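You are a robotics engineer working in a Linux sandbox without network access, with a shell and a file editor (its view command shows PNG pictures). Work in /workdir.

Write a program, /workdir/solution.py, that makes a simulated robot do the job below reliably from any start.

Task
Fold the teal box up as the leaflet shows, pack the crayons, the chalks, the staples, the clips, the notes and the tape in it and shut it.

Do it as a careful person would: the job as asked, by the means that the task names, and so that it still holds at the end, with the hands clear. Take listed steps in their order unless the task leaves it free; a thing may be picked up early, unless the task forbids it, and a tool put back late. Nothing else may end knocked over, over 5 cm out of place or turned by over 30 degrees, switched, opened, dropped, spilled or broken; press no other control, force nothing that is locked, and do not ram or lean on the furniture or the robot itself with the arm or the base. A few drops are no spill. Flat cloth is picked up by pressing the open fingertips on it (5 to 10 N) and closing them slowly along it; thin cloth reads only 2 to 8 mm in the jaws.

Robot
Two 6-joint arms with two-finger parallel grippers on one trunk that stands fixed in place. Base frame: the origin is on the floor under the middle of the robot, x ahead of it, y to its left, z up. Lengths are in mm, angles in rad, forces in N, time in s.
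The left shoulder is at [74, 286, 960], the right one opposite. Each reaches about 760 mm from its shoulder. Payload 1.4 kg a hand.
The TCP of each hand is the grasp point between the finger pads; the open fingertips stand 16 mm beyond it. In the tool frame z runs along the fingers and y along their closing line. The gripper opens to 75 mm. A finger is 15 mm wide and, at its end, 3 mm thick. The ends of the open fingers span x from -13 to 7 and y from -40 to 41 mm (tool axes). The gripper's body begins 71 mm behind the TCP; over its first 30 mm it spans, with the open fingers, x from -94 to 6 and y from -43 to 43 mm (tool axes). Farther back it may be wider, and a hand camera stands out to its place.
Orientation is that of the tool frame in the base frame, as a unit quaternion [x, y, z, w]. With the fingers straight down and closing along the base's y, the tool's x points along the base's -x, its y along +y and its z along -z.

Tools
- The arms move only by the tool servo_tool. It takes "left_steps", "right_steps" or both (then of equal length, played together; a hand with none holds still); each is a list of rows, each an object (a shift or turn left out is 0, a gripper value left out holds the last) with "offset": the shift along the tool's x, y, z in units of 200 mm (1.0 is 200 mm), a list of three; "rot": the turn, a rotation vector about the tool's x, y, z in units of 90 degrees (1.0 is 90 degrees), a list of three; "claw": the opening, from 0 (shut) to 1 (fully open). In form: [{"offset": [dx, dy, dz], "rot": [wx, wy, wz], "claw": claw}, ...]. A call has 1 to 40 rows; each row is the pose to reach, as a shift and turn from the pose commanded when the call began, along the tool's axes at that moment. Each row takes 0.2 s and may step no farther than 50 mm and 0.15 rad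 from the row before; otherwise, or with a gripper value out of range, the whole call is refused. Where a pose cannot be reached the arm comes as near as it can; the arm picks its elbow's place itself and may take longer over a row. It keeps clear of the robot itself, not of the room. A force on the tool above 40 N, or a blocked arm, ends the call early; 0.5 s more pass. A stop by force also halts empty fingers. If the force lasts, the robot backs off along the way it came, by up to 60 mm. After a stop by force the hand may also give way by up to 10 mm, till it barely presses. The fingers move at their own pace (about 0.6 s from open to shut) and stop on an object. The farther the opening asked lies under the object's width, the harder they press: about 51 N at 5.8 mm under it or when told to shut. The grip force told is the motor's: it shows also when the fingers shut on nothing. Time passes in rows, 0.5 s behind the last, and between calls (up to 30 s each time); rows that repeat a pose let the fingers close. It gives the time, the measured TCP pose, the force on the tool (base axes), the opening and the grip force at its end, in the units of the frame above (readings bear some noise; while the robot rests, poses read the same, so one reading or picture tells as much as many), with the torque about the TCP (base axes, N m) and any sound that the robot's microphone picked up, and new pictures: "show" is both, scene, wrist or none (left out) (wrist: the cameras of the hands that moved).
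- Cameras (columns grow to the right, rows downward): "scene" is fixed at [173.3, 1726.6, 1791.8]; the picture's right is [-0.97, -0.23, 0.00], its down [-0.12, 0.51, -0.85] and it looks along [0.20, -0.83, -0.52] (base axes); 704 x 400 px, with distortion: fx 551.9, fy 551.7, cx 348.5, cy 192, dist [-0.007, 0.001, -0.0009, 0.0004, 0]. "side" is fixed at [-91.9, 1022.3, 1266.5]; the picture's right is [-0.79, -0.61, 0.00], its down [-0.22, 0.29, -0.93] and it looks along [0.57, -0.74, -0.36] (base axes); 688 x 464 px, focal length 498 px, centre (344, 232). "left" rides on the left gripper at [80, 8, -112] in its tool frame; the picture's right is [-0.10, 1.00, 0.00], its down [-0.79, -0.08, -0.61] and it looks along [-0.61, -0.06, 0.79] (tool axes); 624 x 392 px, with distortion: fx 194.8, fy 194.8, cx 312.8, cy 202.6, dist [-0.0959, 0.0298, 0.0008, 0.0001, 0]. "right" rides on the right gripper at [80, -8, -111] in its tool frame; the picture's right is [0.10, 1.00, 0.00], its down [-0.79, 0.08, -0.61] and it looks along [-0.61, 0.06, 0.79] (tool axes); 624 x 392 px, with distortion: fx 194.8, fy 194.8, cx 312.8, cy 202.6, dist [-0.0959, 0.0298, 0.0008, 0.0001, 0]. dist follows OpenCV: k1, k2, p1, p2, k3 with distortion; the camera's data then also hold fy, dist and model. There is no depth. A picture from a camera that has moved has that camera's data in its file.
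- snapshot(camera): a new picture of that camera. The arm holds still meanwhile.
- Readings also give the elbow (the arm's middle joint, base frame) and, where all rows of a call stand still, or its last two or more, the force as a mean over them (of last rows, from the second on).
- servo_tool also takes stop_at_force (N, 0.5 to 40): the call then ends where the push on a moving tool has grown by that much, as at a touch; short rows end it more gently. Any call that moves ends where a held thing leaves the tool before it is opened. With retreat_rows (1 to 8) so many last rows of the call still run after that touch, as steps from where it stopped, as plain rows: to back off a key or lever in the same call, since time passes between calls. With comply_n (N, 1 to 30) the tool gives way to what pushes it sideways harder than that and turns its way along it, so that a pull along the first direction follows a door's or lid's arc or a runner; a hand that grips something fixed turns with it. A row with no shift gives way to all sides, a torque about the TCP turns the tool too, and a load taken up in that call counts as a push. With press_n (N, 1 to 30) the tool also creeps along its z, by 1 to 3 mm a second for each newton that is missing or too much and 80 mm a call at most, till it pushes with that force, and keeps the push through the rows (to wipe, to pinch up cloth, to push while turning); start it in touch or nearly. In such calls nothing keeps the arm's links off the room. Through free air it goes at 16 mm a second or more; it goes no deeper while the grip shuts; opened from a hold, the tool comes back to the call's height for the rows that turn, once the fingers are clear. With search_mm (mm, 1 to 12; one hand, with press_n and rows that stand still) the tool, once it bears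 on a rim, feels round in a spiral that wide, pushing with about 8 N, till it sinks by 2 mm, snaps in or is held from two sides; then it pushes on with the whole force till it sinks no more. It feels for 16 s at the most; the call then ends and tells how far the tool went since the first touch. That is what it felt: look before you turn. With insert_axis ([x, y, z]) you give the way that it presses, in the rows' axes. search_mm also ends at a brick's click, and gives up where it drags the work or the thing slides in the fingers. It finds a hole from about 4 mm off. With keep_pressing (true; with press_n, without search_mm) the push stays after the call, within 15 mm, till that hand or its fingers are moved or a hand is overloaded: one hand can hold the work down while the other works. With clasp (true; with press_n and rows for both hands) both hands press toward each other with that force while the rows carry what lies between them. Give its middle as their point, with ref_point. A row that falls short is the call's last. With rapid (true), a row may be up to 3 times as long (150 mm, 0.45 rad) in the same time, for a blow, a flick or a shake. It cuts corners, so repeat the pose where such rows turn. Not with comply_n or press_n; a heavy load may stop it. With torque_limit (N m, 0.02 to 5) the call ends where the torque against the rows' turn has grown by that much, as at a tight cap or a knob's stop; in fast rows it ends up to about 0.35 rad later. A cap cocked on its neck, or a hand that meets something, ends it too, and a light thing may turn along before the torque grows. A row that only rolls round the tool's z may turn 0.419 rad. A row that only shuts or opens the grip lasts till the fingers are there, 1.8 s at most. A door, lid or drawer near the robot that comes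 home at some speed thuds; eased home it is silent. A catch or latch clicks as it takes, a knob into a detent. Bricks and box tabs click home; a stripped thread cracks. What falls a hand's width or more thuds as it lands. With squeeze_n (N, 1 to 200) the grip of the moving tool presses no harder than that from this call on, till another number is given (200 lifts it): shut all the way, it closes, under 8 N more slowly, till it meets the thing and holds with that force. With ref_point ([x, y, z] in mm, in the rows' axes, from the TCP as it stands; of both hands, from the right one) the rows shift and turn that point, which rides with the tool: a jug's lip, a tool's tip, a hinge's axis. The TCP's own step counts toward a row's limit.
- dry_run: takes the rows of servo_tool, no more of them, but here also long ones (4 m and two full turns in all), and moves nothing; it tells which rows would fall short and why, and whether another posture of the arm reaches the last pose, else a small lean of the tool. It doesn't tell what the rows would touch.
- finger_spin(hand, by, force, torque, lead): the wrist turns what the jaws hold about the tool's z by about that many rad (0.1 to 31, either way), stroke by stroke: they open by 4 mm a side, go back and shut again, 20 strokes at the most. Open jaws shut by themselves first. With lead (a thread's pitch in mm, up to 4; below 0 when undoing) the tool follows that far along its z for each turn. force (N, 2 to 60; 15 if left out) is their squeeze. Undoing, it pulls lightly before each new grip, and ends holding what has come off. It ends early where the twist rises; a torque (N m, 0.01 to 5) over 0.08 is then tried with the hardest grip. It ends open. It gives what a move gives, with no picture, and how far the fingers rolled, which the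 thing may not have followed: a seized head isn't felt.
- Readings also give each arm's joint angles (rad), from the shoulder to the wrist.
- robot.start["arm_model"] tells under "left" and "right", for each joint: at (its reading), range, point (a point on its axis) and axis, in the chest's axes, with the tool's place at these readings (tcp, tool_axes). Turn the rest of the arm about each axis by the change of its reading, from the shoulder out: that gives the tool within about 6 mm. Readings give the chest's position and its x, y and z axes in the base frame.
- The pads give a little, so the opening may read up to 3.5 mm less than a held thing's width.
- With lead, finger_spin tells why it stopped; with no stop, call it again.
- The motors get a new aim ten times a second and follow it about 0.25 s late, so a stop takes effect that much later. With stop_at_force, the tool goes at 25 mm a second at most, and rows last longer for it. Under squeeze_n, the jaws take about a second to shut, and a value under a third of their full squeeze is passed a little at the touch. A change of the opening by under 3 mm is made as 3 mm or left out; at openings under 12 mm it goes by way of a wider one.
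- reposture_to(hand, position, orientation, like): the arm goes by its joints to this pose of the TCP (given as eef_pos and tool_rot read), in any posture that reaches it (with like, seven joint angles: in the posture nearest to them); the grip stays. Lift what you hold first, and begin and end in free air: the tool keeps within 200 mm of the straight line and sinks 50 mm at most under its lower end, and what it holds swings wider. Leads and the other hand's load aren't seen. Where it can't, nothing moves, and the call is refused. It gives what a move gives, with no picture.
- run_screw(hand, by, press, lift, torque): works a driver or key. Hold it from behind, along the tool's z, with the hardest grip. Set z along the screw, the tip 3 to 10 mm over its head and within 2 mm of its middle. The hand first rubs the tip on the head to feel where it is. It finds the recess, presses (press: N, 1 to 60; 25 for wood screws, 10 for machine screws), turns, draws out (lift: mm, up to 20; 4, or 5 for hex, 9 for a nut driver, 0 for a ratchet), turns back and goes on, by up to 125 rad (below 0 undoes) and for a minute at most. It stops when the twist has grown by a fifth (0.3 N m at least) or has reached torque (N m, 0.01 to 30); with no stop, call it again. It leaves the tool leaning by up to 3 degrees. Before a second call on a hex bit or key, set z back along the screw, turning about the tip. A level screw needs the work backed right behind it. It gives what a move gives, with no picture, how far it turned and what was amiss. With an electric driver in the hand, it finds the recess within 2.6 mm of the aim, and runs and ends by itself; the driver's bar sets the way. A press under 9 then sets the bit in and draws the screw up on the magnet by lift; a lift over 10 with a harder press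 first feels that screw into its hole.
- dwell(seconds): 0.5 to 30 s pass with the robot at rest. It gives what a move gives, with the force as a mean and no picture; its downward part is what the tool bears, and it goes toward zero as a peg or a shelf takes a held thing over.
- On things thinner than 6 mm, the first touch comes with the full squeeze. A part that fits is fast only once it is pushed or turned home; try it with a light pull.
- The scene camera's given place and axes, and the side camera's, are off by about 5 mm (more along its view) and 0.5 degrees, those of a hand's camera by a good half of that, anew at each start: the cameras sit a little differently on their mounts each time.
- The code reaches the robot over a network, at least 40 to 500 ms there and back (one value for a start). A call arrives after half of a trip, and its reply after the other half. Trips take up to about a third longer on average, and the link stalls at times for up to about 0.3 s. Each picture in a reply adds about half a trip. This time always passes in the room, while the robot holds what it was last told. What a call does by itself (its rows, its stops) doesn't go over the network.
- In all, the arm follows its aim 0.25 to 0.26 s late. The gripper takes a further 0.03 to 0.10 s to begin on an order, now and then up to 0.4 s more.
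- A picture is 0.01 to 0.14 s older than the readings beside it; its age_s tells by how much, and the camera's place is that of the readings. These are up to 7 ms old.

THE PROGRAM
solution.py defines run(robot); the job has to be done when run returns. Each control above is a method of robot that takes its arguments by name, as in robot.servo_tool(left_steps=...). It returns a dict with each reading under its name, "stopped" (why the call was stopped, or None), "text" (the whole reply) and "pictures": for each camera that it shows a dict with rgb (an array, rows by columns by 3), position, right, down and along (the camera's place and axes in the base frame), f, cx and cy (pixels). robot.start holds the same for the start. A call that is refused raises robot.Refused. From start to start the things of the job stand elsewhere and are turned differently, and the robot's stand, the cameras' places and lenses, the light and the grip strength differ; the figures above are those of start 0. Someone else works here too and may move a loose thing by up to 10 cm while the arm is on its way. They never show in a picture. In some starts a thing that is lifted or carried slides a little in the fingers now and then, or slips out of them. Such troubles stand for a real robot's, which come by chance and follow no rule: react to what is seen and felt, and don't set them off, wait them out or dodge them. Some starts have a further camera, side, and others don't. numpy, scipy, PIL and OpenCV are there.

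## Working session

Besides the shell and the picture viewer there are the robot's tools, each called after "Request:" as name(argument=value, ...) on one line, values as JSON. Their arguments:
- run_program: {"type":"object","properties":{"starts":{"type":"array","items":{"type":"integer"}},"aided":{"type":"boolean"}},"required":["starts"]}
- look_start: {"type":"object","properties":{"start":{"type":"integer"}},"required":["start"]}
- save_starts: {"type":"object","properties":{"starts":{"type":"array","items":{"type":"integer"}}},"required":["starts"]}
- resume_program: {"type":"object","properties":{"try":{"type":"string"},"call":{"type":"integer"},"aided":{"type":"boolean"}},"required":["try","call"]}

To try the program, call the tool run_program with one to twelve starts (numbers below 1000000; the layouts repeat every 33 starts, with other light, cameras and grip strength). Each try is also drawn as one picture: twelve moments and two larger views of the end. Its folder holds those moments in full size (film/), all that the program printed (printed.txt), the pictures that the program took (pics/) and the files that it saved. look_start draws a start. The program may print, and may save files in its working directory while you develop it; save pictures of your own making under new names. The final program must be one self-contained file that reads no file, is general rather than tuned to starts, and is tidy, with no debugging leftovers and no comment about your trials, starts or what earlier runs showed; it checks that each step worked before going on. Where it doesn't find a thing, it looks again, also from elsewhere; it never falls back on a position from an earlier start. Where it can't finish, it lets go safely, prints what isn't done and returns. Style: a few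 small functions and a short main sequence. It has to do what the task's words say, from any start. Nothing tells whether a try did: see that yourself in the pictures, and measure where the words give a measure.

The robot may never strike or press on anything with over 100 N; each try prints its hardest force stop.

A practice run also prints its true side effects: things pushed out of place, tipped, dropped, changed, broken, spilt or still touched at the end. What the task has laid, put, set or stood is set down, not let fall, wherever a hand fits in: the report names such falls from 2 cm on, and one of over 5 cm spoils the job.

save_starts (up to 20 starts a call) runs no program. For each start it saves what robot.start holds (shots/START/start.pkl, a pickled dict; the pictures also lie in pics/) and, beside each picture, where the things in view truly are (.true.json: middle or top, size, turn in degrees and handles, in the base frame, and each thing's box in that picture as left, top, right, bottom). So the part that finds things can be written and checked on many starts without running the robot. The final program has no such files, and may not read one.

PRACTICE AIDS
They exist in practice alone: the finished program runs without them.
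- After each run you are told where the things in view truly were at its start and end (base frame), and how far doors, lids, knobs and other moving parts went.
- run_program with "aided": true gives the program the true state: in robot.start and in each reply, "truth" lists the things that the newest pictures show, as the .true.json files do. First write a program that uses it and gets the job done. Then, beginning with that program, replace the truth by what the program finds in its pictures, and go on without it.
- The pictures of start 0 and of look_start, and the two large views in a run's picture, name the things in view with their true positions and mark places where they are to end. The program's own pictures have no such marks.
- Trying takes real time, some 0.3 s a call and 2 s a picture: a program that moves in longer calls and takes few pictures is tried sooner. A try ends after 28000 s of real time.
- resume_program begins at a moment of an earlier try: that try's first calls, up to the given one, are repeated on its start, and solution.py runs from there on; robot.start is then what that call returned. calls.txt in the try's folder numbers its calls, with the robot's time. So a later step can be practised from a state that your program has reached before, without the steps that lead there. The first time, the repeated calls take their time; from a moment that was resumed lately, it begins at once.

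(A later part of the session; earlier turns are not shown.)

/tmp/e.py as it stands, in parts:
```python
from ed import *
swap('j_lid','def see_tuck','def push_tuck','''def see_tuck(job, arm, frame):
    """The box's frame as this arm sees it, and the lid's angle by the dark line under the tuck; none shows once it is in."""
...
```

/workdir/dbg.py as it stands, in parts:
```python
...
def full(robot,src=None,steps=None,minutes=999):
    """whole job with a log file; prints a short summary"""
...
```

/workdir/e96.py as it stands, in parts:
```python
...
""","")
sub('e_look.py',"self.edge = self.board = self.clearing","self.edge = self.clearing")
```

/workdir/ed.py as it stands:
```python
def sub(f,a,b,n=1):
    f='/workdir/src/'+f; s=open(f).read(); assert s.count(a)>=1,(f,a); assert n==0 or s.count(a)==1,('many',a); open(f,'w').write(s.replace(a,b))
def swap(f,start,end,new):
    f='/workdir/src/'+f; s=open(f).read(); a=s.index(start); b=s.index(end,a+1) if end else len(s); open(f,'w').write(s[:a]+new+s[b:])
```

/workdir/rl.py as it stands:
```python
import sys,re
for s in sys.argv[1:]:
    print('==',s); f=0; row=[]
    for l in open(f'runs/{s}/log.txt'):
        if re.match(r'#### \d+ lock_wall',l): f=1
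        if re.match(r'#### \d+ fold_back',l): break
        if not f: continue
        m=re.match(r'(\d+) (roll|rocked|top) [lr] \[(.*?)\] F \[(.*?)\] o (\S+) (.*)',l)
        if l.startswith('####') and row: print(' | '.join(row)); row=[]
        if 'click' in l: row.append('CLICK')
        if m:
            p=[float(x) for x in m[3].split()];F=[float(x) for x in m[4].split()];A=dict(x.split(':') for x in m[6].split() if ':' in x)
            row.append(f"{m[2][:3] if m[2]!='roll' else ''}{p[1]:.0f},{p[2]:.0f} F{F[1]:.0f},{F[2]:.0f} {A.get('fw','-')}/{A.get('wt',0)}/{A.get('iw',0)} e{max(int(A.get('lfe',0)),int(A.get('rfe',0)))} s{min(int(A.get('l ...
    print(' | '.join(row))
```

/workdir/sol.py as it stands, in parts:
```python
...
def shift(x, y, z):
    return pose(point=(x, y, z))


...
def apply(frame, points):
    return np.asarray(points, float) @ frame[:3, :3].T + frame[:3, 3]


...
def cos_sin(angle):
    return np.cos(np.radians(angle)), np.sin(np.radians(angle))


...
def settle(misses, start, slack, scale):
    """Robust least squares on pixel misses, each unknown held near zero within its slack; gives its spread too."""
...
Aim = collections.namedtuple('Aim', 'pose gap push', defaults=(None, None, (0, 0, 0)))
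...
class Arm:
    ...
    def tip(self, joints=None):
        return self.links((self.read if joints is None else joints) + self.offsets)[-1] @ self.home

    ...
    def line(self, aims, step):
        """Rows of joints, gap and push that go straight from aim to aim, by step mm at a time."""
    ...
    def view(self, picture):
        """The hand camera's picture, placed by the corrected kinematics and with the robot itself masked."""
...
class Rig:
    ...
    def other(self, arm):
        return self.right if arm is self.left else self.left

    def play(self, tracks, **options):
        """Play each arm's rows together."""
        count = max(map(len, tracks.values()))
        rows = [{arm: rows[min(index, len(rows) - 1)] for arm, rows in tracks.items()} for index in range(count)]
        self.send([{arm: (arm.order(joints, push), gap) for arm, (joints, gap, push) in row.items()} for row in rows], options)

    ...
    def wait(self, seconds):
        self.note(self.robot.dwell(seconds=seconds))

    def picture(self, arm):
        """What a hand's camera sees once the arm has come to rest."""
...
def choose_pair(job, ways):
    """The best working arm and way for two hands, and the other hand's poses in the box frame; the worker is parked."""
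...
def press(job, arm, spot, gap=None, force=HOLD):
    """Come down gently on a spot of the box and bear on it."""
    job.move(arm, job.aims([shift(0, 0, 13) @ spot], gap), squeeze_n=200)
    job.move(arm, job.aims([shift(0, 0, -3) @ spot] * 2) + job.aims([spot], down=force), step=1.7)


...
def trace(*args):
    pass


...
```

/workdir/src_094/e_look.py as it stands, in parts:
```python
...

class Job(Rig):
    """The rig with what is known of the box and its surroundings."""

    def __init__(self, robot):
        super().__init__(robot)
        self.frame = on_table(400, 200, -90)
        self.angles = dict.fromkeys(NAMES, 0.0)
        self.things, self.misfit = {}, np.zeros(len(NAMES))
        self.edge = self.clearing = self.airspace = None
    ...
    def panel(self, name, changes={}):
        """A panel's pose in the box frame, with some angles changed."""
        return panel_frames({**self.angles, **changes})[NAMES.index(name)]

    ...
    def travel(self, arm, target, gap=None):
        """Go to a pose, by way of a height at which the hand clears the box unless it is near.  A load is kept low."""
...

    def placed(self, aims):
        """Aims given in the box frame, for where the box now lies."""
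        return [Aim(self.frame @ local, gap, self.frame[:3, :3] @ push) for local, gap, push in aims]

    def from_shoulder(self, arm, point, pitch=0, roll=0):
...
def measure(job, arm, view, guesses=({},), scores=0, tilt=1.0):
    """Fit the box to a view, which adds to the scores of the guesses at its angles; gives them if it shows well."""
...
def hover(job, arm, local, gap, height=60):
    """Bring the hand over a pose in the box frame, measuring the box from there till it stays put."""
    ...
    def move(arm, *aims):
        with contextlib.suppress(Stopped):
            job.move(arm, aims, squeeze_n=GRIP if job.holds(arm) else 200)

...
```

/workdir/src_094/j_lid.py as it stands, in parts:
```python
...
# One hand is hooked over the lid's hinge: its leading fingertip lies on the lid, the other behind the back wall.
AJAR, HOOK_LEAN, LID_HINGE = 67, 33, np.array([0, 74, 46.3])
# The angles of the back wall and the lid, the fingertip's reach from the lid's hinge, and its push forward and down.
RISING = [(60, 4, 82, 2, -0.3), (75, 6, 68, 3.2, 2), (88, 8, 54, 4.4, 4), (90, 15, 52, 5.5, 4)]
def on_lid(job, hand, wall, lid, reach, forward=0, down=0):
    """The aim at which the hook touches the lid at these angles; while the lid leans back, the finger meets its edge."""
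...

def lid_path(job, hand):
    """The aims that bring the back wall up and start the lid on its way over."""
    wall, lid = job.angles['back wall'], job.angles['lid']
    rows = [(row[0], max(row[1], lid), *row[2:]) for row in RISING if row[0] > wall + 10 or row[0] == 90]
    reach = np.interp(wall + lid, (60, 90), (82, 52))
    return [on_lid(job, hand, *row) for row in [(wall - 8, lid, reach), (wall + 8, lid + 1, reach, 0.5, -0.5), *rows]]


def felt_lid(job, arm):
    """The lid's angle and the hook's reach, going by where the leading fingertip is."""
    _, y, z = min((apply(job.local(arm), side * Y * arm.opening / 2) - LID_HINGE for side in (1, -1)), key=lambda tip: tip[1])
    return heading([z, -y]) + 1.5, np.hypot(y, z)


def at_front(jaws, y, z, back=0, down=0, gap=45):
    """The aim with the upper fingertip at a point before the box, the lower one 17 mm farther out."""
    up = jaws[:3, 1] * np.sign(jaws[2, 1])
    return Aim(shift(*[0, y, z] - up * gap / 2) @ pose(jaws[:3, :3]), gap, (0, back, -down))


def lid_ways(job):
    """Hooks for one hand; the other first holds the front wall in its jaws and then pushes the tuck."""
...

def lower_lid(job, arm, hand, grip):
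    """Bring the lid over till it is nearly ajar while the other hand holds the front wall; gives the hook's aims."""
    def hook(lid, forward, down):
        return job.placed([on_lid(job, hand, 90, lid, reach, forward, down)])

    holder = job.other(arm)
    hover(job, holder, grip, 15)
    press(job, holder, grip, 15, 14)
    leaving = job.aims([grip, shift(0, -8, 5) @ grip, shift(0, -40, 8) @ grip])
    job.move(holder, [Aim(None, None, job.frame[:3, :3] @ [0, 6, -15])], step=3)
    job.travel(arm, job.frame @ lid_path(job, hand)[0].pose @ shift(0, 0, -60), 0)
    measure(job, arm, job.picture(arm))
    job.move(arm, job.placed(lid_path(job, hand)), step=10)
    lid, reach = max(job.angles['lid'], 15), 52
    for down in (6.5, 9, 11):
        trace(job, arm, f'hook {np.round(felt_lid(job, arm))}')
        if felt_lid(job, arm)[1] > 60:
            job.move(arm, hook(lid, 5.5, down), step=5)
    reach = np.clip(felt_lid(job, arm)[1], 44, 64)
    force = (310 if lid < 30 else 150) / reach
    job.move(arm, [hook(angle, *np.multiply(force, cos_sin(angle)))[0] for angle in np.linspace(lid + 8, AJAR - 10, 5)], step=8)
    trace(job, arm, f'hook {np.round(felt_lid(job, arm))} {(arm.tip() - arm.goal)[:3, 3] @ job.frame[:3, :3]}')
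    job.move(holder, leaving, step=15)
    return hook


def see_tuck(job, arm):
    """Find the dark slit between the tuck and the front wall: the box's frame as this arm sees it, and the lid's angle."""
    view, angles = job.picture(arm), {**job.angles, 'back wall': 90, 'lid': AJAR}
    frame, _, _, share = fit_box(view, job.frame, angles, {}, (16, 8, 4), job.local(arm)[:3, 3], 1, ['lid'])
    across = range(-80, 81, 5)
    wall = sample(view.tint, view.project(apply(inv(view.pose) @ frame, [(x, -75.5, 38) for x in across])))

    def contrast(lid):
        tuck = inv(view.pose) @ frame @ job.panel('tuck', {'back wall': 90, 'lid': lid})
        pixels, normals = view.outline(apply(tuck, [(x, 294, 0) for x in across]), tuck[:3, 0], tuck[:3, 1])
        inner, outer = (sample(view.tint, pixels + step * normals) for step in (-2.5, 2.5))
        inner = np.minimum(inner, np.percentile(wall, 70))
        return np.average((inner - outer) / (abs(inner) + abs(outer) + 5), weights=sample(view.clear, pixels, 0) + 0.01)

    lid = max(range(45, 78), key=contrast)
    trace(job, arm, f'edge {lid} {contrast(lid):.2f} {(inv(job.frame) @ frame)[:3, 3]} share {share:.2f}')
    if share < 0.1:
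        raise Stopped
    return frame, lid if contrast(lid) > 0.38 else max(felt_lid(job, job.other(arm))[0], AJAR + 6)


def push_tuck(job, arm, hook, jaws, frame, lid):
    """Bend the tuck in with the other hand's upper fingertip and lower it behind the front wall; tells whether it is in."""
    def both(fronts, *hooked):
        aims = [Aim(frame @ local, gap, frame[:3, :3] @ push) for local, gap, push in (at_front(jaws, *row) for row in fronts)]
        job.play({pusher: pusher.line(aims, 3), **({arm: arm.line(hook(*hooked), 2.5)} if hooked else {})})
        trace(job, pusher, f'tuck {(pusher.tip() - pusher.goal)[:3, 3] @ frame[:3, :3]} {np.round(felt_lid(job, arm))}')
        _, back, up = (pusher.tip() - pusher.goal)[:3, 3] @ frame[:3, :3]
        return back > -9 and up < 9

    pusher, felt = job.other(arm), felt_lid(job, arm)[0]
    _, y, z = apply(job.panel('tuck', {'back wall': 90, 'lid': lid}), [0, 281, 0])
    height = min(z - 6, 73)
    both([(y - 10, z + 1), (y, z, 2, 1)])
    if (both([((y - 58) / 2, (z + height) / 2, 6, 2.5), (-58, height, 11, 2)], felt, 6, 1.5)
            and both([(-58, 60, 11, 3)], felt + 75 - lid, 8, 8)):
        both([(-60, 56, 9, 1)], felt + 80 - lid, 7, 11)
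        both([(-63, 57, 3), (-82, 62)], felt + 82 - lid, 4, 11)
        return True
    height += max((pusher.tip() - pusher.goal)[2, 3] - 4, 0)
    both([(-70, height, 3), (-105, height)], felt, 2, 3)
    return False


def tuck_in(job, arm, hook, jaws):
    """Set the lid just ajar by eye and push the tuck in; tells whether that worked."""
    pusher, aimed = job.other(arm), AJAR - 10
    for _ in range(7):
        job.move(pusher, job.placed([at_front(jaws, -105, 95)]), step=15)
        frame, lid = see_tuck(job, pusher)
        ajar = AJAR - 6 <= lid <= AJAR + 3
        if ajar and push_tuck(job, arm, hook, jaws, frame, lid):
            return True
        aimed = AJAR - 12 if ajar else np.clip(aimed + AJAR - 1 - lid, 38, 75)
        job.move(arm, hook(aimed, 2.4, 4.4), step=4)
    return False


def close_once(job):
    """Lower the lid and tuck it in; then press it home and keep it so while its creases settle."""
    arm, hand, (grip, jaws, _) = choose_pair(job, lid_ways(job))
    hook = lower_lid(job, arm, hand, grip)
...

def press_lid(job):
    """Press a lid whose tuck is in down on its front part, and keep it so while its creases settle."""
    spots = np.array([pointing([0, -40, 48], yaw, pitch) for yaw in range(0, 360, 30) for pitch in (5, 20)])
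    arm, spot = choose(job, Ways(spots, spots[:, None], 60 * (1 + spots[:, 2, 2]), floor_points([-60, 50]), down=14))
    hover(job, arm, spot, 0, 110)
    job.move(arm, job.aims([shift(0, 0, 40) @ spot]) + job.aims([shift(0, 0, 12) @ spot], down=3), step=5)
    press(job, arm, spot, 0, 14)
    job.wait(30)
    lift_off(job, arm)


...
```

```bash
cd /workdir; export OMP_NUM_THREADS=1 OPENBLAS_NUM_THREADS=1; sed -i "s/swap('j_lid'/swap('j_lid.py'/" /tmp/e.py; PYTHONPATH=. python3 /tmp/e.py; python3 mk.py; python3 t_edge.py '09[34]_start*'
```

```text
093_start12
093_start20 91/68/66>69,0.11 *87/78/66>76,0.09 87/73/66>71,0.09 *86/76/66>72,0.03 86/74/66>71,0.10 *87/94/86>66,0.85
093_start26
093_start28 91/69/71>71,0.09 *88/93/86>60,0.87
093_start31
093_start33 90/64/69>65,0.12 *87/92/88>61,0.77
093_start34 90/63/67>64,0.09 *90/83/95>60,0.72
093_start37 91/71/65>73,0.06 90/65/65>67,0.09 *88/93/87>63,0.74
093_start42 91/64/73>66,0.21 stop stop stop stop stop 89/68/73>68,0.20 *90/92/88>63,0.81
093_start47 91/74/63>75,0.15 91/81/60>54,0.36 91/83/51>54,0.30 91/85/40>54,0.22 91/86/33>54,0.92 91/86/26>54,0.92 84/70/41>62,0.14 *85/74/51>69,0.13 84/70/51>64,0.17 *90/85/41>63,0.16 stop *91/87/23>68,0.14
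093_start50
093_start63
094_start12 91/61/70>62,0.11 88/61/71>60,0.13 90/71/71>73,0.05 90/74/71>75,0.47 90/74/71>75,0.48 90/74/71>75,0.50 90/74/71>75,0.50 90/70/71>72,0.04 83/66/71>61,0.16 91/80/64>47,0.32 91/81/62>47,0.33 91/81/62>82,0.30 91/81/62>47,0.34 91/81/62>47,0.34
094_start24 91/65/71>66,0.18 91/79/68>49,0.45 91/80/65>48,0.31 91/80/65>81,0.33 91/80/65>81,0.32 91/80/65>48,0.34 91/80/65>48,0.34 90/60/65>62,0.24 *91/66/70>69,0.16 85/77/64>73,0.07 84/70/64>65,0.17 *91/92/88>63,0.74
094_start25 91/61/70>63,0.11 *89/83/94>60,0.73
094_start26
094_start31 69/77/69>57,0.51 68/77/69>56,0.53 69/81/69>61,0.37 70/73/69>54,0.49 70/74/69>55,0.48 70/81/69>61,0.31 *81/76/69>66,0.37 66/84/60>60,0.55 67/86/60>63,0.52 75/80/62>64,0.38 78/61/69>49,0.56 81/65/69>55,0.44 82/65/69>56,0.40 82/65/69>56,0.37
094_start33 91/60/72>60,0.10 *90/72/43>68,0.10 81/63/33>48,0.21 85/76/33>67,0.06 86/80/33>72,0.10 85/74/33>64,0.05 *90/86/26>83,0.13 85/75/30>64,0.10 84/69/28>56,0.16 85/78/28>68,0.06 *90/87/18>82,0.14 stop 84/69/29>54,0.18 87/81/29>73,0.08
094_start4
094_start42
094_start47
094_start50 70/77/70>57,0.42 69/77/70>57,0.32 69/82/70>62,0.25 69/82/70>62,0.27 69/83/70>62,0.29 *85/70/70>65,0.11 52/108/59>72,0.16 53/115/59>58,0.75 52/115/59>58,0.76 52/115/59>58,0.75 52/116/59>58,0.74 51/116/59>58,0.75 51/116/59>58,0.74 51/110/60>72,0.11
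094_start63 67/78/70>56,0.63 67/86/70>63,0.39 66/86/70>63,0.48 66/87/70>63,0.45 65/88/70>63,0.45 64/88/70>63,0.43 64/90/70>63,0.45 77/67/70>54,0.57 78/68/70>56,0.54 79/73/70>62,0.36 78/64/61>50,0.54 80/68/61>57,0.41 81/70/61>59,0.33 81/70/61>59,0.33
094_start7 91/70/69>71,0.04 90/68/69>69,0.05 91/80/64>49,0.25 91/82/60>49,0.30 91/82/60>49,0.31 91/82/60>49,0.30 91/82/60>49,0.30 88/72/60>69,0.06 91/83/55>83,0.17 91/83/52>83,0.21 91/83/52>83,0.22 91/83/52>83,0.24 91/83/52>83,0.24 91/83/52>83,0.23
```

```bash
cd /workdir; export OMP_NUM_THREADS=1 OPENBLAS_NUM_THREADS=1; cat > /tmp/e.py <<'E'
from ed import *
f='j_lid.py'
sub(f,"for z in range(14, 59)","for z in range(14, 62)")
sub(f,"""    above, below = np.minimum(along(view.tint, edges + 2 * Z), teal), along(view.tint, edges - 2 * Z)
    lid = lids[((above - below) / (abs(above) + abs(below) + 5)).mean(1).argmax()]
""","""    above, below = (along(view.tint, edges + step * Z).clip(0, teal) for step in (2, -2))
    lid = lids[(above - below).mean(1).argmax()]
""")
sub(f,"darkest < 0.6 else","darkest < 0.62 else")
swap(f,'def lid_path','def felt_lid','''def lid_path(job, hand):
    """The aims that bring the back wall up and start the lid on its way over.

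    The finger must not slide down the edge of a lid that lies flat, or that buckles.  A lid that is bent already is
    pushed low down, or the wall stays behind.
    """
    wall, lid = job.angles['back wall'], job.angles['lid']
    if lid > BENT:
        end = on_lid(job, hand, 90, AJAR - 6, 52, 5.5, 2)
        return [Aim(shift(0, 125, 0) @ end.pose, end.gap), end]
    reach = np.interp(wall, (12, 22), (106, 84))
    arc = [(angle, lid, min(reach + (angle - wall) / 4, 108), 0.5, -1) for angle in np.arange(wall, 50, 7)]
    rising = [(row[0], max(row[1], lid), *row[2:]) for row in RISING if row[0] > wall + 5 or row[0] == 90]
    return [on_lid(job, hand, *row) for row in [(wall - 8, lid, reach), *arc, *rising]]


''')
sub(f,"AJAR, HOOK_LEAN, LID_HINGE = 67, 33,","AJAR, BENT, HOOK_LEAN, LID_HINGE = 67, 22, 33,")
swap(f,'def lower_lid','def see_tuck','''def lower_lid(job, arm, hand, grip):
    """Bring the lid over till it is nearly ajar while the other hand holds the front wall; gives the hook's aims."""
    def hook(lid, forward, down):
        return job.placed([on_lid(job, hand, 90, lid, reach, forward, down)])

    holder, path, reach = job.other(arm), lid_path(job, hand), 52
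    press(job, holder, grip, 15, 14)
    leaving = job.aims([grip, shift(0, -8, 5) @ grip, shift(0, -40, 8) @ grip])
    job.move(holder, [Aim(None, None, job.frame[:3, :3] @ [0, 6, -15])], step=3)
    job.travel(arm, job.frame @ path[0].pose @ shift(0, 0, -60), path[0].gap)
    measure(job, arm, job.picture(arm))
    for part in [path[:3], path[3:5], path[5:-4], path[-4:-2], path[-2:]] if len(path) > 9 else [path]:
        job.move(arm, job.placed(part), step=10)
        trace(job, arm, f'rise {((arm.tip() - arm.goal)[:3, 3] @ job.frame[:3, :3]).round()}')
    if job.angles['lid'] > BENT:
        job.move(arm, hook(AJAR - 8, 2.4, 2.5), step=4)
    else:
        for down in (6.5, 9, 11):
            if felt_lid(job, arm)[1] > 60:
                job.move(arm, hook(15, 5.5, down), step=5)
        reach = np.clip(felt_lid(job, arm)[1], 44, 64)
        job.move(arm, [hook(lid, *np.multiply(310 / reach, cos_sin(lid)))[0] for lid in np.linspace(23, AJAR - 5, 5)], step=8)
    trace(job, arm, f'hook {np.round(felt_lid(job, arm))} {(arm.tip() - arm.goal)[:3, 3] @ job.frame[:3, :3]}')
    if felt_lid(job, arm)[1] > 72:
        raise Stopped
    job.move(holder, leaving, step=15)
    return hook


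''')
swap(f,'def push_tuck','def press_lid','''def push_tuck(job, arm, hook, jaws, frame, lid):
    """Bend the tuck in with the other hand's upper fingertip and lower it behind the front wall; tells whether it gave."""
    def both(fronts, *hooked):
        aims = placed(frame, [at_front(jaws, *row) for row in fronts])
        job.play({pusher: pusher.line(aims, 3), **({arm: arm.line(hook(*hooked), 2.5)} if hooked else {})})
        trace(job, pusher, f'tuck {(pusher.tip() - pusher.goal)[:3, 3] @ frame[:3, :3]} {np.round(felt_lid(job, arm))}')
        return (pusher.tip() - pusher.goal)[1:3, 3] if False else ((pusher.tip() - pusher.goal)[:3, 3] @ frame[:3, :3])[1:]

    pusher, felt = job.other(arm), felt_lid(job, arm)[0]
    _, y, z = apply(job.panel('tuck', {'back wall': 90, 'lid': lid}), [0, 280, 0])
    both([(y - 10, z + 3, 0, 0, 53), (y, z, 2, 0.5, 53)])
    back, up = both([((y - 56) / 2, z - 2.5, 6, 1.5, 53), (-56, z - 5, 10, 2, 53)], felt, 5.5, 1.5)
    if back > -9 and -6.5 < up < 9:
        back, up = both([(-58, 60, 11, 3)], felt + 76 - lid, 8, 8)
        if back > -9 and up < 9:
            both([(-60, 56, 9, 1)], felt + 81 - lid, 7, 11)
            both([(-63, 57, 3), (-82, 62)], felt + 83 - lid, 4, 10)
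            return True
    _, _, height = apply(inv(frame) @ pusher.tip(), Y * np.sign(jaws[2, 1]) * 22.5)
    both([(-70, height, 3), (-105, height)], felt, 2, 3)
    return False


def tuck_in(job, arm, hook, jaws, frame):
    """Set the lid just ajar by eye and push the tuck in, till it is seen to be in; tells whether it is."""
    pusher, aimed, pushed = job.other(arm), AJAR - 6, False
    for _ in range(12):
        job.move(pusher, placed(frame, [at_front(jaws, -105, 95)]), step=15)
        frame, lid = see_tuck(job, pusher, frame)
        if lid is None and pushed:
            return True
        lid = lid or AJAR + 8
        if AJAR - 3 <= lid <= AJAR + 4:
            pushed = push_tuck(job, arm, hook, jaws, frame, lid)
            if pushed:
                continue
        aimed, pushed = np.clip(aimed + 0.8 * np.clip(AJAR - lid, -9, 9), 40, 76), False
        job.move(arm, hook(aimed, 2.4, 4.4), step=4)
    return False


def close_once(job):
    """Lower the lid and tuck it in; then press it home and keep it so while its creases settle."""
    arm, hand, (grip, jaws, _) = choose_pair(job, lid_ways(job))
    hover(job, job.other(arm), grip, 15)
    frame = job.frame
    hook = lower_lid(job, arm, hand, grip)
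    inside = tuck_in(job, arm, hook, jaws, frame)
    job.move(job.other(arm), placed(frame, [at_front(jaws, -115, 95), at_front(jaws, -125, 130)]), step=15)
    if inside:
        job.move(arm, hook(88, 3, 22) + hook(94, 3, 22) * 4, step=3)
        job.wait(20)
        trace(job, arm, 'home')
        job.angles.update({'back wall': 88, 'lid': 92, 'tuck': 90})
    job.move(arm, [Aim(), Aim(shift(0, 0, 8) @ arm.goal), Aim(shift(0, 25, 160) @ arm.goal)], step=10)


''')
sub(f,"(pusher.tip() - pusher.goal)[1:3, 3] if False else ","")
sub('e_look.py','''    def placed(self, aims):
        """Aims given in the box frame, for where the box now lies."""
        return [Aim(self.frame @ local, gap, self.frame[:3, :3] @ push) for local, gap, push in aims]
''','''    def placed(self, aims):
        return placed(self.frame, aims)
''')
sub('e_look.py','''class Job(Rig):''','''def placed(frame, aims):
    """Aims given in the box frame, for the box in this frame."""
    return [Aim(frame @ local, gap, frame[:3, :3] @ push) for local, gap, push in aims]


class Job(Rig):''')
E
PYTHONPATH=. python3 /tmp/e.py; python3 mk.py; python3 t_edge.py '094_start[127]*'; cat t_pack.py | head -30
```

```text
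094_start12 91/61/70>62,0.09 88/61/71>59,0.10 90/71/71>73,0.05 90/74/71>75,0.43 90/74/71>75,0.45 90/74/71>75,0.46 90/74/71>75,0.44 90/70/71>71,0.04 83/66/71>61,0.14 91/80/64>81,0.31 91/81/62>81,0.33 91/81/62>81,0.30 91/81/62>81,0.34 91/81/62>82,0.34
094_start24 91/65/71>66,0.17 91/79/68>80,0.38 91/80/65>81,0.31 91/80/65>81,0.33 91/80/65>81,0.32 91/80/65>81,0.34 91/80/65>81,0.34 90/60/65>62,0.23 *91/66/70>69,0.04 85/77/64>73,0.07 84/70/64>64,0.14 *91/92/88>67,0.74
094_start25 91/61/70>62,0.11 *89/83/94>74,0.71
094_start26
094_start7 91/70/69>71,0.04 90/68/69>69,0.04 91/80/64>80,0.24 91/82/60>82,0.30 91/82/60>81,0.31 91/82/60>81,0.30 91/82/60>81,0.29 88/72/60>69,0.05 91/83/55>83,0.17 91/83/52>83,0.21 91/83/52>83,0.22 91/83/52>83,0.24 91/83/52>83,0.24 91/83/52>83,0.23
from mockall import *
os.makedirs('/tmp/m',exist_ok=True); os.chdir('/tmp/m')
for n in map(int,sys.argv[1:]):
    m=Mock(n); job=pickle.load(open(f'/tmp/m/job_{n}_pack_all.pkl','rb')); job.robot=Proxy(m); m.sync(job); out=[]
    sol.trace=lambda j,a,t,*k: out.append(a.name[0]+' '+t[:90]) if t.startswith(('choose','arrange')) else None
    pack_all(job); shut_lid(job); print(n,*out,sep='\n   ')
```

```bash
cd /workdir; export OMP_NUM_THREADS=1 OPENBLAS_NUM_THREADS=1; grep -E "^ *(778|779) " runs/094_start31/calls.txt; cat >> dbg.py <<'E'

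def resumed(robot,cands,**k):
    """cands: {(run,call): steps}"""
    def t(run,call): return [float(re.search(r'([\d.]+) s',l)[1]) for l in open(f'/workdir/runs/{run}/calls.txt') if l.split()[0]==str(call)][0]
    src=min(cands,key=lambda c:abs(t(*c)-robot.start['time_s'])); print(src,t(*src),robot.start['time_s']); full(robot,src,cands[src],**k)
E
cat > solution.py <<'E'
import os; os.environ["OMP_NUM_THREADS"]=os.environ["OPENBLAS_NUM_THREADS"]="1"
import sys; sys.path.insert(0,'/workdir')
from dbg import *
def run(robot): resumed(robot,{('094_start31',779):['shut_lid'],('094_start12',786):['shut_lid'],('094_start33',1118):['shut_lid'],('094_start50',788):['shut_lid']},minutes=6)
E
ls /tmp/m/*pack_all*; time python3 t_pack.py 1 2>&1 | tail -12
```

```text
778 1642.7 s dwell
779 1642.8 s snapshot
/tmp/m/job_0_pack_all.pkl
/tmp/m/job_14_pack_all.pkl
/tmp/m/job_17_pack_all.pkl
/tmp/m/job_1_pack_all.pkl
/tmp/m/job_28_pack_all.pkl
/tmp/m/job_30_pack_all.pkl
/tmp/m/job_4_pack_all.pkl
/tmp/m/job_9_pack_all.pkl
    (grips, yaws), efforts = grips_on(name), fetching(job, name, job.things[name])
                                             ~~~~~~~~^^^^^^^^^^^^^^^^^^^^^^^^^^^^^
  File "/workdir/sol.py", line 1699, in fetching
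    return np.array([reaching(job, arm, name, frame, grips_on(name)[0], min(THINGS[name].size[1] + 24, JAWS)) for arm in job.arms])
                     ~~~~~~~~^^^^^^^^^^^^^^^^^^^^^^^^^^^^^^^^^^^^^^^^^^^^^^^^^^^^^^^^^^^^^^^^^^^^^^^^^^^^^^^^
  File "/workdir/sol.py", line 1692, in reaching
    room = np.minimum(arm.room(frame @ hands), arm.room(frame @ shift(0, 0, 60) @ hands))
                      ~~~~~~~~^^^^^^^^^^^^^^^
  File "/workdir/sol.py", line 580, in room
    room[room > 0] = np.minimum(room[room > 0], (np.minimum(slab.min(-1), foot[:, 3:].min(-1) - 38) - self.margin) / 100)
                                                                                                      ^^^^^^^^^^^
AttributeError: 'Arm' object has no attribute 'margin'
real	0m0.946s
user	0m0.846s
sys	0m0.105s
```

```bash
cd /workdir; export OMP_NUM_THREADS=1 OPENBLAS_NUM_THREADS=1; sed -i 's/m.sync(job); out=\[\]/m.sync(job); out=[]; [a.__dict__.setdefault("margin",40) for a in job.arms]/' t_pack.py;  time python3 t_pack.py 1 2>&1 | tail -12 | cut -c1-200
```

```text
  File "/workdir/sol.py", line 2038, in shut_lid
    attempt(job, press_lid if is_tucked() else close_once, job)
    ~~~~~~~^^^^^^^^^^^^^^^^^^^^^^^^^^^^^^^^^^^^^^^^^^^^^^^^^^^^
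  File "/workdir/sol.py", line 934, in attempt
    step(*details)
    ~~~~^^^^^^^^^^
  File "/workdir/sol.py", line 2006, in close_once
    inside = tuck_in(job, arm, hook, jaws, frame)
  File "/workdir/sol.py", line 1987, in tuck_in
    frame, lid = see_tuck(job, pusher, frame)
                 ~~~~~~~~^^^^^^^^^^^^^^^^^^^^
TypeError: fast.<locals>.<lambda>() takes 2 positional arguments but 3 were given
real	0m15.604s
user	0m12.786s
sys	0m2.817s
```

```bash
cd /workdir; export OMP_NUM_THREADS=1 OPENBLAS_NUM_THREADS=1; grep -n "see_tuck\|push_tuck" mockall.py
```

```text
(no output)
```

```bash
cd /workdir; export OMP_NUM_THREADS=1 OPENBLAS_NUM_THREADS=1; grep -n "see_tuck\|push_tuck" *.py | grep -v "^sol.py" | cut -c1-220; cat mockall.py | cut -c1-220
```

```text
e94.py:221:swap('j_lid.py',"def see_tuck(","def press_lid",'''def see_tuck(job, arm):
e94.py:242:def push_tuck(job, arm, hook, jaws, frame, lid):
e94.py:270:        frame, lid = see_tuck(job, pusher)
e94.py:272:        if ajar and push_tuck(job, arm, hook, jaws, frame, lid):
mock.py:46:    sol.see_tuck=lambda j,a:(j.frame,66); sol.is_packed=lambda *a:True; sol.sight=lambda j,a,n,g:[j.travel(a,j.things[n]@shift(0,0,60)@g,75),setattr(j.robot.rb,'width',THINGS[n].size[1]-1)]; put=sol.put; sol.p
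t_edge.py:18:        try: see_tuck(job,arm,hf); o=OUT[-1].split(); res.append(f"{'' if 'edge' in l else '*'}{A.get('bw')}/{A.get('lid')}/{A.get('lf')}>{o[1]},{o[3]}")
t_tuck.py:23:            fr,lid=see_tuck(job,arm); print('    ',lid)
"""planner check on layouts with the kinematic mock"""
from mock import *
import mock,io,contextlib,os
fast()
def prep(n):
    m=Mock(n); job=begin(m); job.frame=m.B; T=dv.truth(n)
    job.things={k:shift(*T[k]['centre'][:2],BOARD)@turn(Z,T[k]['yaw']) for k in THINGS if k in T}
    job.board=np.mean([f[:3,3] for f in job.things.values()],0); o=T.get('order board') or {'centre':np.mean([T[k]['centre'] for k in THINGS if k in T],0),'yaw':T['crayons']['yaw']}; v=View(m.start['pictures']['scene'])
    try: e=EDGES[n]
    except: map_table(job,[v]); e=job.edge
    stub_map(job,e,(*o['centre'][:2],o['yaw']),(e+345,380))
    return m,job
EDGES={4:188,9:340,14:145,28:285,30:330,29:288,3:305,1:250}
if __name__=='__main__':
  os.makedirs('/tmp/m',exist_ok=True); os.chdir('/tmp/m')
  for n in map(int,sys.argv[1:]):
    m,job=prep(n); T0=time.process_time(); out=[f'{n} e{job.edge:.0f} {place_of(job.frame).round()}']
    def tr(j,a,tag,*k):
        if tag.startswith('choose hold'): 
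            w=tag.split(); out.append(f'{a.name[0].upper()}{w[-2]}({w[-1]})')
        elif tag.startswith("choose nudge"): out.append("N"+a.name[0]+tag[12:].replace(" ","_").replace("__","_"))
        elif tag.startswith('choose way'): pass
        elif tag.startswith('choose'): out.append(a.name[0]+tag.split()[1])
        elif tag.startswith('arrange'): out.append('>'+','.join(tag.split('[')[1].replace(']','').replace('.','').split())+'='+','.join(tag.split('[')[2].split(']')[0].replace('.','').split())+'x'*tag.split('hops')[1].co
    sol.trace=tr; sol.is_shut=lambda *a:True
    rk=sol.rock_in
    def rock(j,*a): j.clicks=2; rk(j,*a); j.robot.rb.width=2.5
    sol.rock_in=rock
    for st in (fold_sides,fold_front,lock_wall,fold_back,pack_all,shut_lid):
        pickle.dump(job,open(f'/tmp/m/job_{n}_{st.__name__}.pkl','wb')); out.append('|'); m.width=8.7 if st is lock_wall else 2.5; t0=time.process_time()
        try: st(job)
        except Exception as e:
            import traceback; out.append(traceback.format_exc()[-600:]); break
    sol.rock_in=rk
    print(*out,'rows',m.rows,flush=True)
```

```bash
cd /workdir; export OMP_NUM_THREADS=1 OPENBLAS_NUM_THREADS=1; sed -i 's/sol.see_tuck=lambda j,a:(j.frame,66);/cyc=itertools.cycle((60,66,None)); sol.see_tuck=lambda j,a,f:(f,next(cyc));/' mock.py; time python3 t_pack.py 1 2>&1 | tail -4 | cut -c1-200
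```

```text
   l choose 21
   r choose 29
   l choose 37
   l choose hold [  0. -75.  42.] cost 25 24
real	0m17.498s
user	0m10.466s
sys	0m7.022s
```

Request:
resume_program(try="094_start31", call=779, aided=true)

```text
start 31: the program ran to its end; ended at 1746 s after 54 calls; force stops 0; side effects: none; picture: runs/095_start31/film.png
truly, at the start (base frame, mm): teal box middle [376.0, -5.0, 741.0], turned -69.0 degrees; crayons middle [582.0, -364.0, 761.0], turned -153.0 degrees; teal box inside top [378.0, -4.0, 743.0], turned -69.0 degrees; chalks middle [484.0, -414.0, 761.0], turned -153.0 degrees; staples middle [543.0, -286.0, 760.0], turned -153.0 degrees; clips middle [444.0, -335.0, 761.0], turned -153.0 degrees; notes middle [503.0, -207.0, 761.0], turned -153.0 degrees; tape middle [405.0, -256.0, 761.0], turned -153.0 degrees; teal box front wall middle [286.0, -39.0, 741.0], turned to -0.0 degrees (shut 90.0, open 0.0); teal box wall top middle [262.0, -48.0, 741.0], turned to -0.0 degrees (shut 90.0, open 0.0); teal box inner wall middle [238.0, -58.0, 741.0], turned to 0.0 degrees (shut 90.0, open 0.0); teal box left front ear middle [238.0, 80.0, 741.0], turned to -0.0 degrees (shut 90.0, open 0.0); teal box left side middle [330.0, 116.0, 741.0], turned to 0.0 degrees (shut 90.0, open 0.0); teal box right front ear middle [330.0, -161.0, 741.0], turned to -0.0 degrees (shut 90.0, open 0.0); teal box back wall middle [467.0, 30.0, 741.0], turned to -0.0 degrees (shut 90.0, open 0.0); teal box right side middle [423.0, -125.0, 741.0], turned to 0.0 degrees (shut 90.0, open 0.0)
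truly, at the end (base frame, mm): teal box middle [350.0, -4.0, 741.0], turned -7.0 degrees; crayons middle [288.0, 11.0, 752.0], turned -97.0 degrees; teal box inside top [351.0, -3.0, 743.0], turned -7.0 degrees; chalks middle [288.0, 12.0, 770.0], turned -96.0 degrees; staples middle [348.0, 5.0, 769.0], turned -95.0 degrees; clips middle [350.0, 10.0, 752.0], turned -96.0 degrees; notes middle [411.0, 1.0, 752.0], turned -97.0 degrees; tape middle [408.0, 1.0, 770.0], turned -157.0 degrees; teal box right front ear middle [420.0, -84.0, 764.0], turned to 89.6 degrees (shut 90.0, open 0.0); teal box wall top middle [342.0, -75.0, 787.0], turned to 78.0 degrees (shut 90.0, open 0.0); teal box right lid wing middle [448.0, -11.0, 770.0], turned to 103.1 degrees (shut 90.0, open 0.0); teal box right side middle [456.0, -16.0, 764.0], turned to 89.5 degrees (shut 90.0, open 0.0); teal box lid flap middle [343.0, -67.0, 768.0], turned to 86.6 degrees (shut 90.0, open 0.0); teal box inner wall middle [343.0, -71.0, 766.0], turned to 100.9 degrees (shut 90.0, open 0.0); teal box front wall middle [342.0, -78.0, 764.0], turned to 89.5 degrees (shut 90.0, open 0.0); teal box lid middle [351.0, 3.0, 786.0], turned to 93.0 degrees (shut 90.0, open 0.0)
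truly, parts that move: teal box front wall turns from 90 (shut) to 0 (open) degrees: -0 at the start, -0 to 92.5 on the way, 89.5 at the end; teal box wall top turns from 90 (shut) to 0 (open) degrees: -0 at the start, -0 to 84 on the way, 78 at the end; teal box inner wall turns from 90 (shut) to 0 (open) degrees: 0 at the start, 0 to 111.1 on the way, 100.9 at the end; teal box left front ear turns from 90 (shut) to 0 (open) degrees: -0 at the start, -78.8 to 147.7 on the way, 89.6 at the end; teal box left side turns from 90 (shut) to 0 (open) degrees: 0 at the start, 0 to 162.8 on the way, 89.5 at the end; teal box right front ear turns from 90 (shut) to 0 (open) degrees: -0 at the start, -78.8 to 150.4 on the way, 89.6 at the end; teal box back wall turns from 90 (shut) to 0 (open) degrees: -0 at the start, -1.2 to 90.6 on the way, 87.3 at the end; teal box right side turns from 90 (shut) to 0 (open) degrees: 0 at the start, 0 to 162.9 on the way, 89.5 at the end
('094_start31', 779) 1642.8 1642.8
shut_lid:833 108s stops 0 BAD 0
== 833 shut_lid
```

```bash
cd /workdir; ls -t runs | head -2
```

```text
095_start31
094_start33
```

```bash
cd /workdir; cat > ll.sh <<'E'
for s in "$@"; do echo "== $s"; awk '/#### [0-9]+ shut_lid/{f=1} f' runs/$s/log.txt | grep -E "rise|hook|edge|tuck \[|home|####|!|Given|Error" | head -${N:-40} | sed -E 's/ (rs|ls|rfe|lfe|fw|wt|iw|rbe|lbe|llw|rlw):[0-9-]+//g; s/ +/ /g; s/ o [0-9.]+//' | cut -c1-170; done
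E
sh ll.sh 095_start31
```

```text
== 095_start31
#### 779 shut_lid
#### 783 lower_lid
791 rise [-1. 1. 0.] l [ -0.6 223. 39.4] F [ 1.2 3.3 -1.2] lid:9 lf:69 box 351,-2,741 -6 t0
793 rise [1. 3. 1.] l [ 1. 203.3 80.4] F [ 0.4 3.5 -0.8] lf:69 lid:20 box 351,-2,741 -6 t0
795 rise [1. 3. 0.] l [ 1.3 190.3 97.1] F [ 0. 1.2 -1.8] lf:69 lid:15 box 351,-2,741 -6 t0
797 rise [-0. -5. 1.] l [ -0.1 123.9 92.1] F [-0.4 2.4 1.2] lid:18 bw:72 lf:69 box 351,-2,741 -6 t0
799 rise [-3. -3. -5.] l [-2.7 85.4 74.9] F [1.4 3.4 2.2] lid:22 bw:91 box 351,-2,741 -6 t0
801 hook [70. 45.] [-2.9 0.6 -7.6] l [-2.9 56.9 46.8] F [0.9 1.3 4. ] lf:69 bw:91 lid:69 box 351,-2,741 -6 t0
806 edge 70 dark 0.06 share 0.23 r [ -0.9 -108.1 71.1] F [-0.1 0.1 1.1] bw:91 lid:69 lf:69 box 351,-2,741 -6 t0
808 tuck [-3.5 -0.1 -1.4] [71. 46.] r [ -3. -74.2 48.7] F [ 0.7 -1.5 1.5] lf:76 bw:90 lid:70 box 351,-2,741 -6 t0
810 tuck [-6.3 0.8 -6.4] [72. 52.] r [ -5.6 -57.2 38.7] F [-1.5 -8. 2.2] lf:120 bw:90 lid:70 box 351,-3,741 -6 t0
812 tuck [ -1.9 0.9 -10.2] [79. 49.] r [ -1. -57.6 26.5] F [-0.5 -5.5 1.3] lf:118 bw:90 lid:78 box 351,-1,741 -6 t0
814 tuck [-1.4 2.8 -8.3] [83. 49.] r [ -0.5 -57.6 24.5] F [-2.3 -5.3 -0.3] lf:120 bw:91 lid:80 box 351,-1,741 -6 t0
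816 tuck [0.3 1.2 1. ] [92. 49.] r [ 1. -81.3 39.6] F [-0.4 -0.1 -1. ] bw:90 lf:91 lid:90 box 351,-3,741 -7 t0
820 edge 67 dark 0.75 share 0.34 r [ 3.7 -105. 72.4] F [ 0.8 -0.3 -2.1] bw:90 lid:91 lf:90 box 351,-3,741 -7 t0
824 home l [-2.2 50.8 35.6] F [-0.6 4.5 20.1] bw:90 lid:92 box 350,-4,741 -7 t0
```

```bash
cd /workdir; python3 - <<'E'
import re,glob
for d in sorted(glob.glob('runs/094_start*')):
    T={};out=[];cur=None
    for l in open(d+'/log.txt'):
        m=re.match(r'#### \d+ (\w+) ?(.*)',l)
        if m:
            if m[1] in('fold_ear','raise_wall','lock_wall','fold_back','crease') and (m[1]!='crease' or 'wing' in m[2] and cur!='w'): out.append(f"[{T.get('ls')},{T.get('rs')} e{T.get('lfe')},{T.get('rfe')}]" if 'fw90' not in T else f"[b{T.get('lbe')},{T.get('rbe')}]"); cur='w' if m[1]=='crease' else ''.join(w[0] for w in m[2].split())
            if m[1]=='fold_back': T['fw90']=1
            if m[1]=='pack_all': break
        if ' see' in l and '|' in l: T.update(dict(x.split(':') for x in l.split('|')[1].split() if ':' in x))
        m=re.match(r'\d+ (ear|tip) ',l)
        if m:
            A=dict(x.split(':') for x in l.split() if ':' in x)
            out.append(f"{cur}{A.get(cur)}/s{A.get(cur[0]+'s')}" if m[1]=='ear' else f"T{A.get(cur)}/s{A.get('ls')},{A.get('rs')}")
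    print(d[14:],*out)
E
```

```text
12 [97,97 e-45,-44] lfe145/s87 [87,97 e78,-44] rfe150/s87 [88,87 e78,80] T70/sNone,88 [83,87 e77,81] [90,90 e90,90] [b-45,-44] lbe147/s90 [b78,-44] rbe152/s90 [b78,-44] [b78,81] T72/s89,None
24 [94,98 e-44,-45] lfe146/s82 [83,97 e76,-45] rfe151/s89 [84,88 e76,79] T69/sNone,88 [82,92 e75,88] [91,92 e90,90] [b-43,-45] lbe150/s91 [b78,-45] rbe150/s91 [b78,-45] [b78,78] T47/s89,None T56/s88,None T66/s88,None
25 [97,93 e-45,-33] lfe148/s82 [83,94 e78,-33] rfe149/s86 [85,86 e78,79] T69/sNone,86 [83,90 e77,84] [91,91 e90,90] [b-45,-34] lbe148/s91 [b78,-34] rbe152/s91 [b78,-34] [b77,79] T60/s88,None
26 [95,94 e-39,-37] lfe152/s83 [83,94 e80,-37] rfe148/s84 [83,85 e80,78] T69/sNone,87 [82,87 e79,79]
31 [97,95 e-45,-45] lfe148/s86 [86,95 e77,-45] rfe150/s91 [86,91 e77,78] T69/s83,None [83,84 e76,77] [92,92 e90,90] [b-44,-45] lbe151/s89 [b78,-45] rbe151/s92 [b78,78] [b77,77] T42/sNone,88 T56/sNone,88
33 [97,97 e-44,-45] lfe146/s82 [83,97 e76,-45] rfe151/s90 [85,90 e76,79] T68/sNone,88 [82,92 e76,88] [90,91 e90,90] [b-44,-45] lbe151/s90 [b-43,-45] rbe155/s91 [b79,81] [b78,80] T42/s89,None T64/s89,None
4 [97,96 e-45,-44] lfe144/s84 [85,96 e75,-44] rfe154/s90 [85,90 e75,80] T68/sNone,86 [83,92 e74,88]
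42 [97,92 e-44,-31] lfe149/s87 lfe156/s87 [87,92 e86,-31] rfe151/s83 [87,83 e86,80] T70/s90,None [90,82 e86,80] [90,90 e90,90] [b-44,-31] lbe154/s90 [b82,-30] rbe157/s90 [b82,84] [b81,83] T76/s90,None
47 [97,97 e-45,-45] lfe149/s91 [91,97 e78,-45] rfe153/s86 [91,86 e78,79] T66/s88,None [92,84 e88,79]
50 [97,97 e-45,-45] lfe146/s87 [87,97 e76,-45] rfe151/s85 [88,86 e76,79] T68/s86,None [88,83 e81,78] [90,90 e90,90] [b-45,-45] lbe153/s90 [b-45,-45] rbe149/s90 [b80,77] [b79,76] T52/s88,None
63 [97,94 e-45,-36] lfe148/s84 [84,94 e78,-36] rfe152/s88 [84,88 e78,79] T70/sNone,87 [82,90 e78,86] [90,90 e90,90] [b-45,-36] lbe148/s90 [b-44,-36] rbe154/s90 [b77,-36] [b77,80] T26/s88,None T38/s88,None T46/s88,None T50/s88,None
7 [97,97 e-45,-45] lfe150/s86 [86,97 e79,-45] rfe16/s116 rfe158/s88 [86,88 e79,83] T69/s86,None [86,88 e79,83] [90,90 e90,90] [b-45,-45] lbe154/s90 [b81,-45] rbe155/s90 [b80,82] [b80,82] T76/sNone,90
```

```bash
cd /workdir; python3 rl.py $(cd runs; ls -d 094_start* 093_start*) | awk '/^==/{n=0; printf "%s ", $2; next} n++<1' | cut -c1-250
```

```text
093_start12 -79,62 F-7,3 91/48/11 e94 s89 | -113,57 F-5,5 78/28/2 e89 s89 | -104,50 F-2,8 90/23/2 e91 s89 | -100,22 F-5,10 91/29/1 e92 s88 | -90,12 F-2,2 91/32/4 e91 s86
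093_start20 -66,61 F-6,4 91/47/12 e104 s84 | -104,46 F-2,2 80/26/2 e89 s84 | -97,36 F-5,5 91/23/1 e91 s84 | -90,16 F-7,11 91/26/1 e94 s84 | -82,8 F0,2 90/28/3 e91 s85
093_start26 -64,65 F-6,3 92/48/12 e112 s83 | -77,52 F-1,7 91/80/10 e97 s88 | -72,44 F-3,11 91/99/17 e93 s91 | -62,9 F1,8 88/90/70 e90 s91 | -67,10 F2,0 90/76/105 e90 s91 | CLICK | roc-71,8 F-0,15 90/80/100 e90 s91 | top-67,50 F-1,21 89/87/92 e90 s91
093_start28 -65,63 F-6,4 91/43/12 e108 s81 | -99,53 F-2,3 83/22/2 e89 s81 | -95,40 F-6,7 91/21/2 e92 s82 | -87,19 F-8,13 91/24/1 e99 s82 | -76,6 F-1,2 90/29/4 e93 s82
093_start31 -43,58 F-0,1 24/0/1 e81 s85 | -86,32 F0,1 24/0/1 e81 s85 | -70,16 F-1,2 21/0/1 e81 s85 | -70,6 F-3,10 6/0/1 e81 s85 | -72,6 F0,8 15/0/1 e91 s85
093_start33 -69,61 F-7,3 91/47/12 e108 s82 | -105,49 F-5,3 81/25/2 e89 s83 | -100,39 F-6,6 91/24/2 e92 s83 | -93,20 F-7,11 91/27/2 e96 s83 | -80,9 F-1,2 90/30/4 e92 s84
093_start34 -72,61 F-7,3 93/48/12 e115 s83 | -112,57 F-4,5 78/29/2 e88 s84 | -103,49 F-4,6 91/23/2 e92 s84 | -98,21 F-6,10 91/28/1 e97 s84 | -88,10 F-0,3 91/32/4 e93 s84
093_start37 -73,63 F-7,3 91/44/12 e109 s82 | -105,56 F-4,6 83/24/2 e89 s82 | -101,48 F-5,9 91/22/2 e92 s82 | -94,23 F-7,14 91/28/1 e96 s83 | -84,12 F-0,4 90/31/5 e92 s83
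093_start42 -66,60 F-7,4 91/49/12 e94 s87 | -105,54 F-4,7 75/29/2 e88 s87 | -96,37 F-6,6 90/24/1 e90 s87 | -89,16 F-7,10 91/26/1 e92 s87 | -78,5 F-0,2 90/32/4 e90 s87
093_start47 -68,63 F-6,2 92/42/12 e110 s83 | -97,53 F-3,10 91/23/2 e92 s84 | -95,54 F-5,20 91/30/2 e95 s84 | -82,49 F-4,32 91/33/2 e95 s84 | -110,27 F-7,11 25/84/8 e79 s84
093_start50 -66,64 F-6,4 93/41/12 e128 s80 | -98,55 F-4,8 86/22/2 e89 s80 | -92,55 F-5,20 91/25/2 e95 s81 | -88,18 F-8,11 93/23/2 e115 s80 | -79,7 F-2,4 91/29/5 e97 s80
093_start63 -68,64 F-7,3 91/41/12 e109 s82 | -100,49 F-4,2 86/20/2 e89 s83 | -98,43 F-7,6 91/21/2 e92 s83 | -90,26 F-7,14 91/24/3 e96 s83 | -79,11 F-1,3 91/28/5 e92 s83
094_start12 -65,61 F-8,2 92/46/12 e118 s82 | -60,46 F-5,12 92/62/22 e112 s84 | -60,44 F-4,14 92/64/27 e108 s85 | -55,14 F-1,6 90/98/48 e90 s90 | -67,15 F3,4 90/70/110 e90 s90 | CLICK | roc-66,5 F-2,13 90/80/100 e90 s90 | top-67,50 F0,21 89/85/94 e90 
094_start24 -69,64 F-7,3 91/44/12 e108 s82 | -51,35 F-0,6 91/97/12 e93 s91 | -45,22 F2,4 90/98/18 e91 s91 | -52,8 F-1,6 88/98/58 e90 s91 | -65,10 F3,7 90/71/109 e90 s91 | roc-65,8 F-2,16 90/78/102 e90 s91 | CLICK | top-63,51 F-1,20 89/90/89 e90 s91
094_start25 -65,62 F-5,3 91/45/12 e102 s82 | -60,42 F-4,8 91/84/13 e98 s89 | -56,30 F-1,7 91/98/18 e93 s91 | -52,5 F0,5 89/98/57 e90 s91 | -65,5 F3,4 90/72/109 e90 s91 | CLICK | roc-68,5 F-1,16 90/80/100 e90 s91 | top-65,48 F1,20 89/90/89 e90 s91
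094_start26 -63,62 F-7,2 93/41/12 e122 s82 | -59,48 F-7,16 93/68/12 e121 s82 | -60,49 F-4,19 93/69/12 e120 s83
094_start31 -71,64 F-6,3 92/42/12 e112 s83 | -65,48 F-5,12 92/67/14 e112 s84 | -66,42 F-5,14 92/80/16 e111 s90 | -57,37 F-2,26 91/84/26 e103 s92 | -69,22 F1,16 90/69/111 e90 s92 | roc-72,4 F0,12 90/77/103 e90 s92 | CLICK | top-66,51 F1,19 89/84/95 e9
094_start33 -68,64 F-7,3 91/42/12 e105 s82 | -54,36 F-1,3 90/95/9 e90 s90 | -52,28 F-1,6 91/99/17 e90 s90 | -54,11 F0,5 90/98/55 e90 s90 | -67,11 F3,3 90/72/109 e90 s90 | CLICK | roc-67,5 F-1,13 90/80/100 e90 s90 | top-63,50 F0,19 89/90/89 e90 s90
094_start4 -69,62 F-8,1 91/54/11 e108 s91 | -59,37 F-2,5 91/88/16 e90 s92 | -58,20 F-3,-0 70/43/6 e89 s92 | -66,11 F-4,6 68/50/8 e89 s90 | -70,20 F0,13 80/18/2 e89 s90
094_start42 -64,58 F-7,4 92/51/12 e112 s89 | -63,46 F-4,13 91/65/27 e104 s89 | -64,44 F-4,12 91/78/28 e99 s89 | -50,4 F-0,12 88/97/55 e90 s90 | -56,5 F1,5 89/79/88 e90 s90
094_start47 -68,64 F-7,3 92/40/12 e112 s83 | -63,49 F-5,15 92/70/14 e112 s84 | -64,43 F-5,18 91/87/13 e109 s92 | -52,40 F-1,33 91/87/14 e108 s92
094_start50 -66,65 F-6,2 92/42/12 e107 s85 | -60,46 F-4,8 91/66/20 e103 s85 | -60,42 F-4,15 91/62/36 e102 s86 | -54,16 F-2,7 90/98/47 e90 s90 | -66,17 F2,8 90/70/109 e90 s90 | CLICK | roc-64,4 F-1,13 90/80/100 e90 s90 | top-60,47 F-0,17 90/83/96 e90 
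094_start63 -70,64 F-7,4 91/38/12 e108 s82 | -60,40 F-3,7 91/96/10 e91 s90 | -50,25 F-0,4 91/98/21 e90 s90 | -55,7 F1,3 90/98/57 e90 s90 | -67,8 F1,2 90/70/110 e90 s90 | CLICK | roc-68,6 F-2,15 90/80/100 e90 s90 | top-64,50 F0,19 89/86/93 e90 s90
094_start7 -65,63 F-6,1 91/49/11 e105 s86 | -60,37 F-4,6 91/82/16 e98 s88 | -58,26 F-2,4 91/98/15 e92 s90 | -62,13 F-0,8 91/98/50 e91 s90 | -72,14 F2,7 90/69/111 e90 s90 | CLICK | roc-68,2 F-0,10 90/81/100 e90 s90 | top-67,50 F0,19 89/86/94 e90 s90
```

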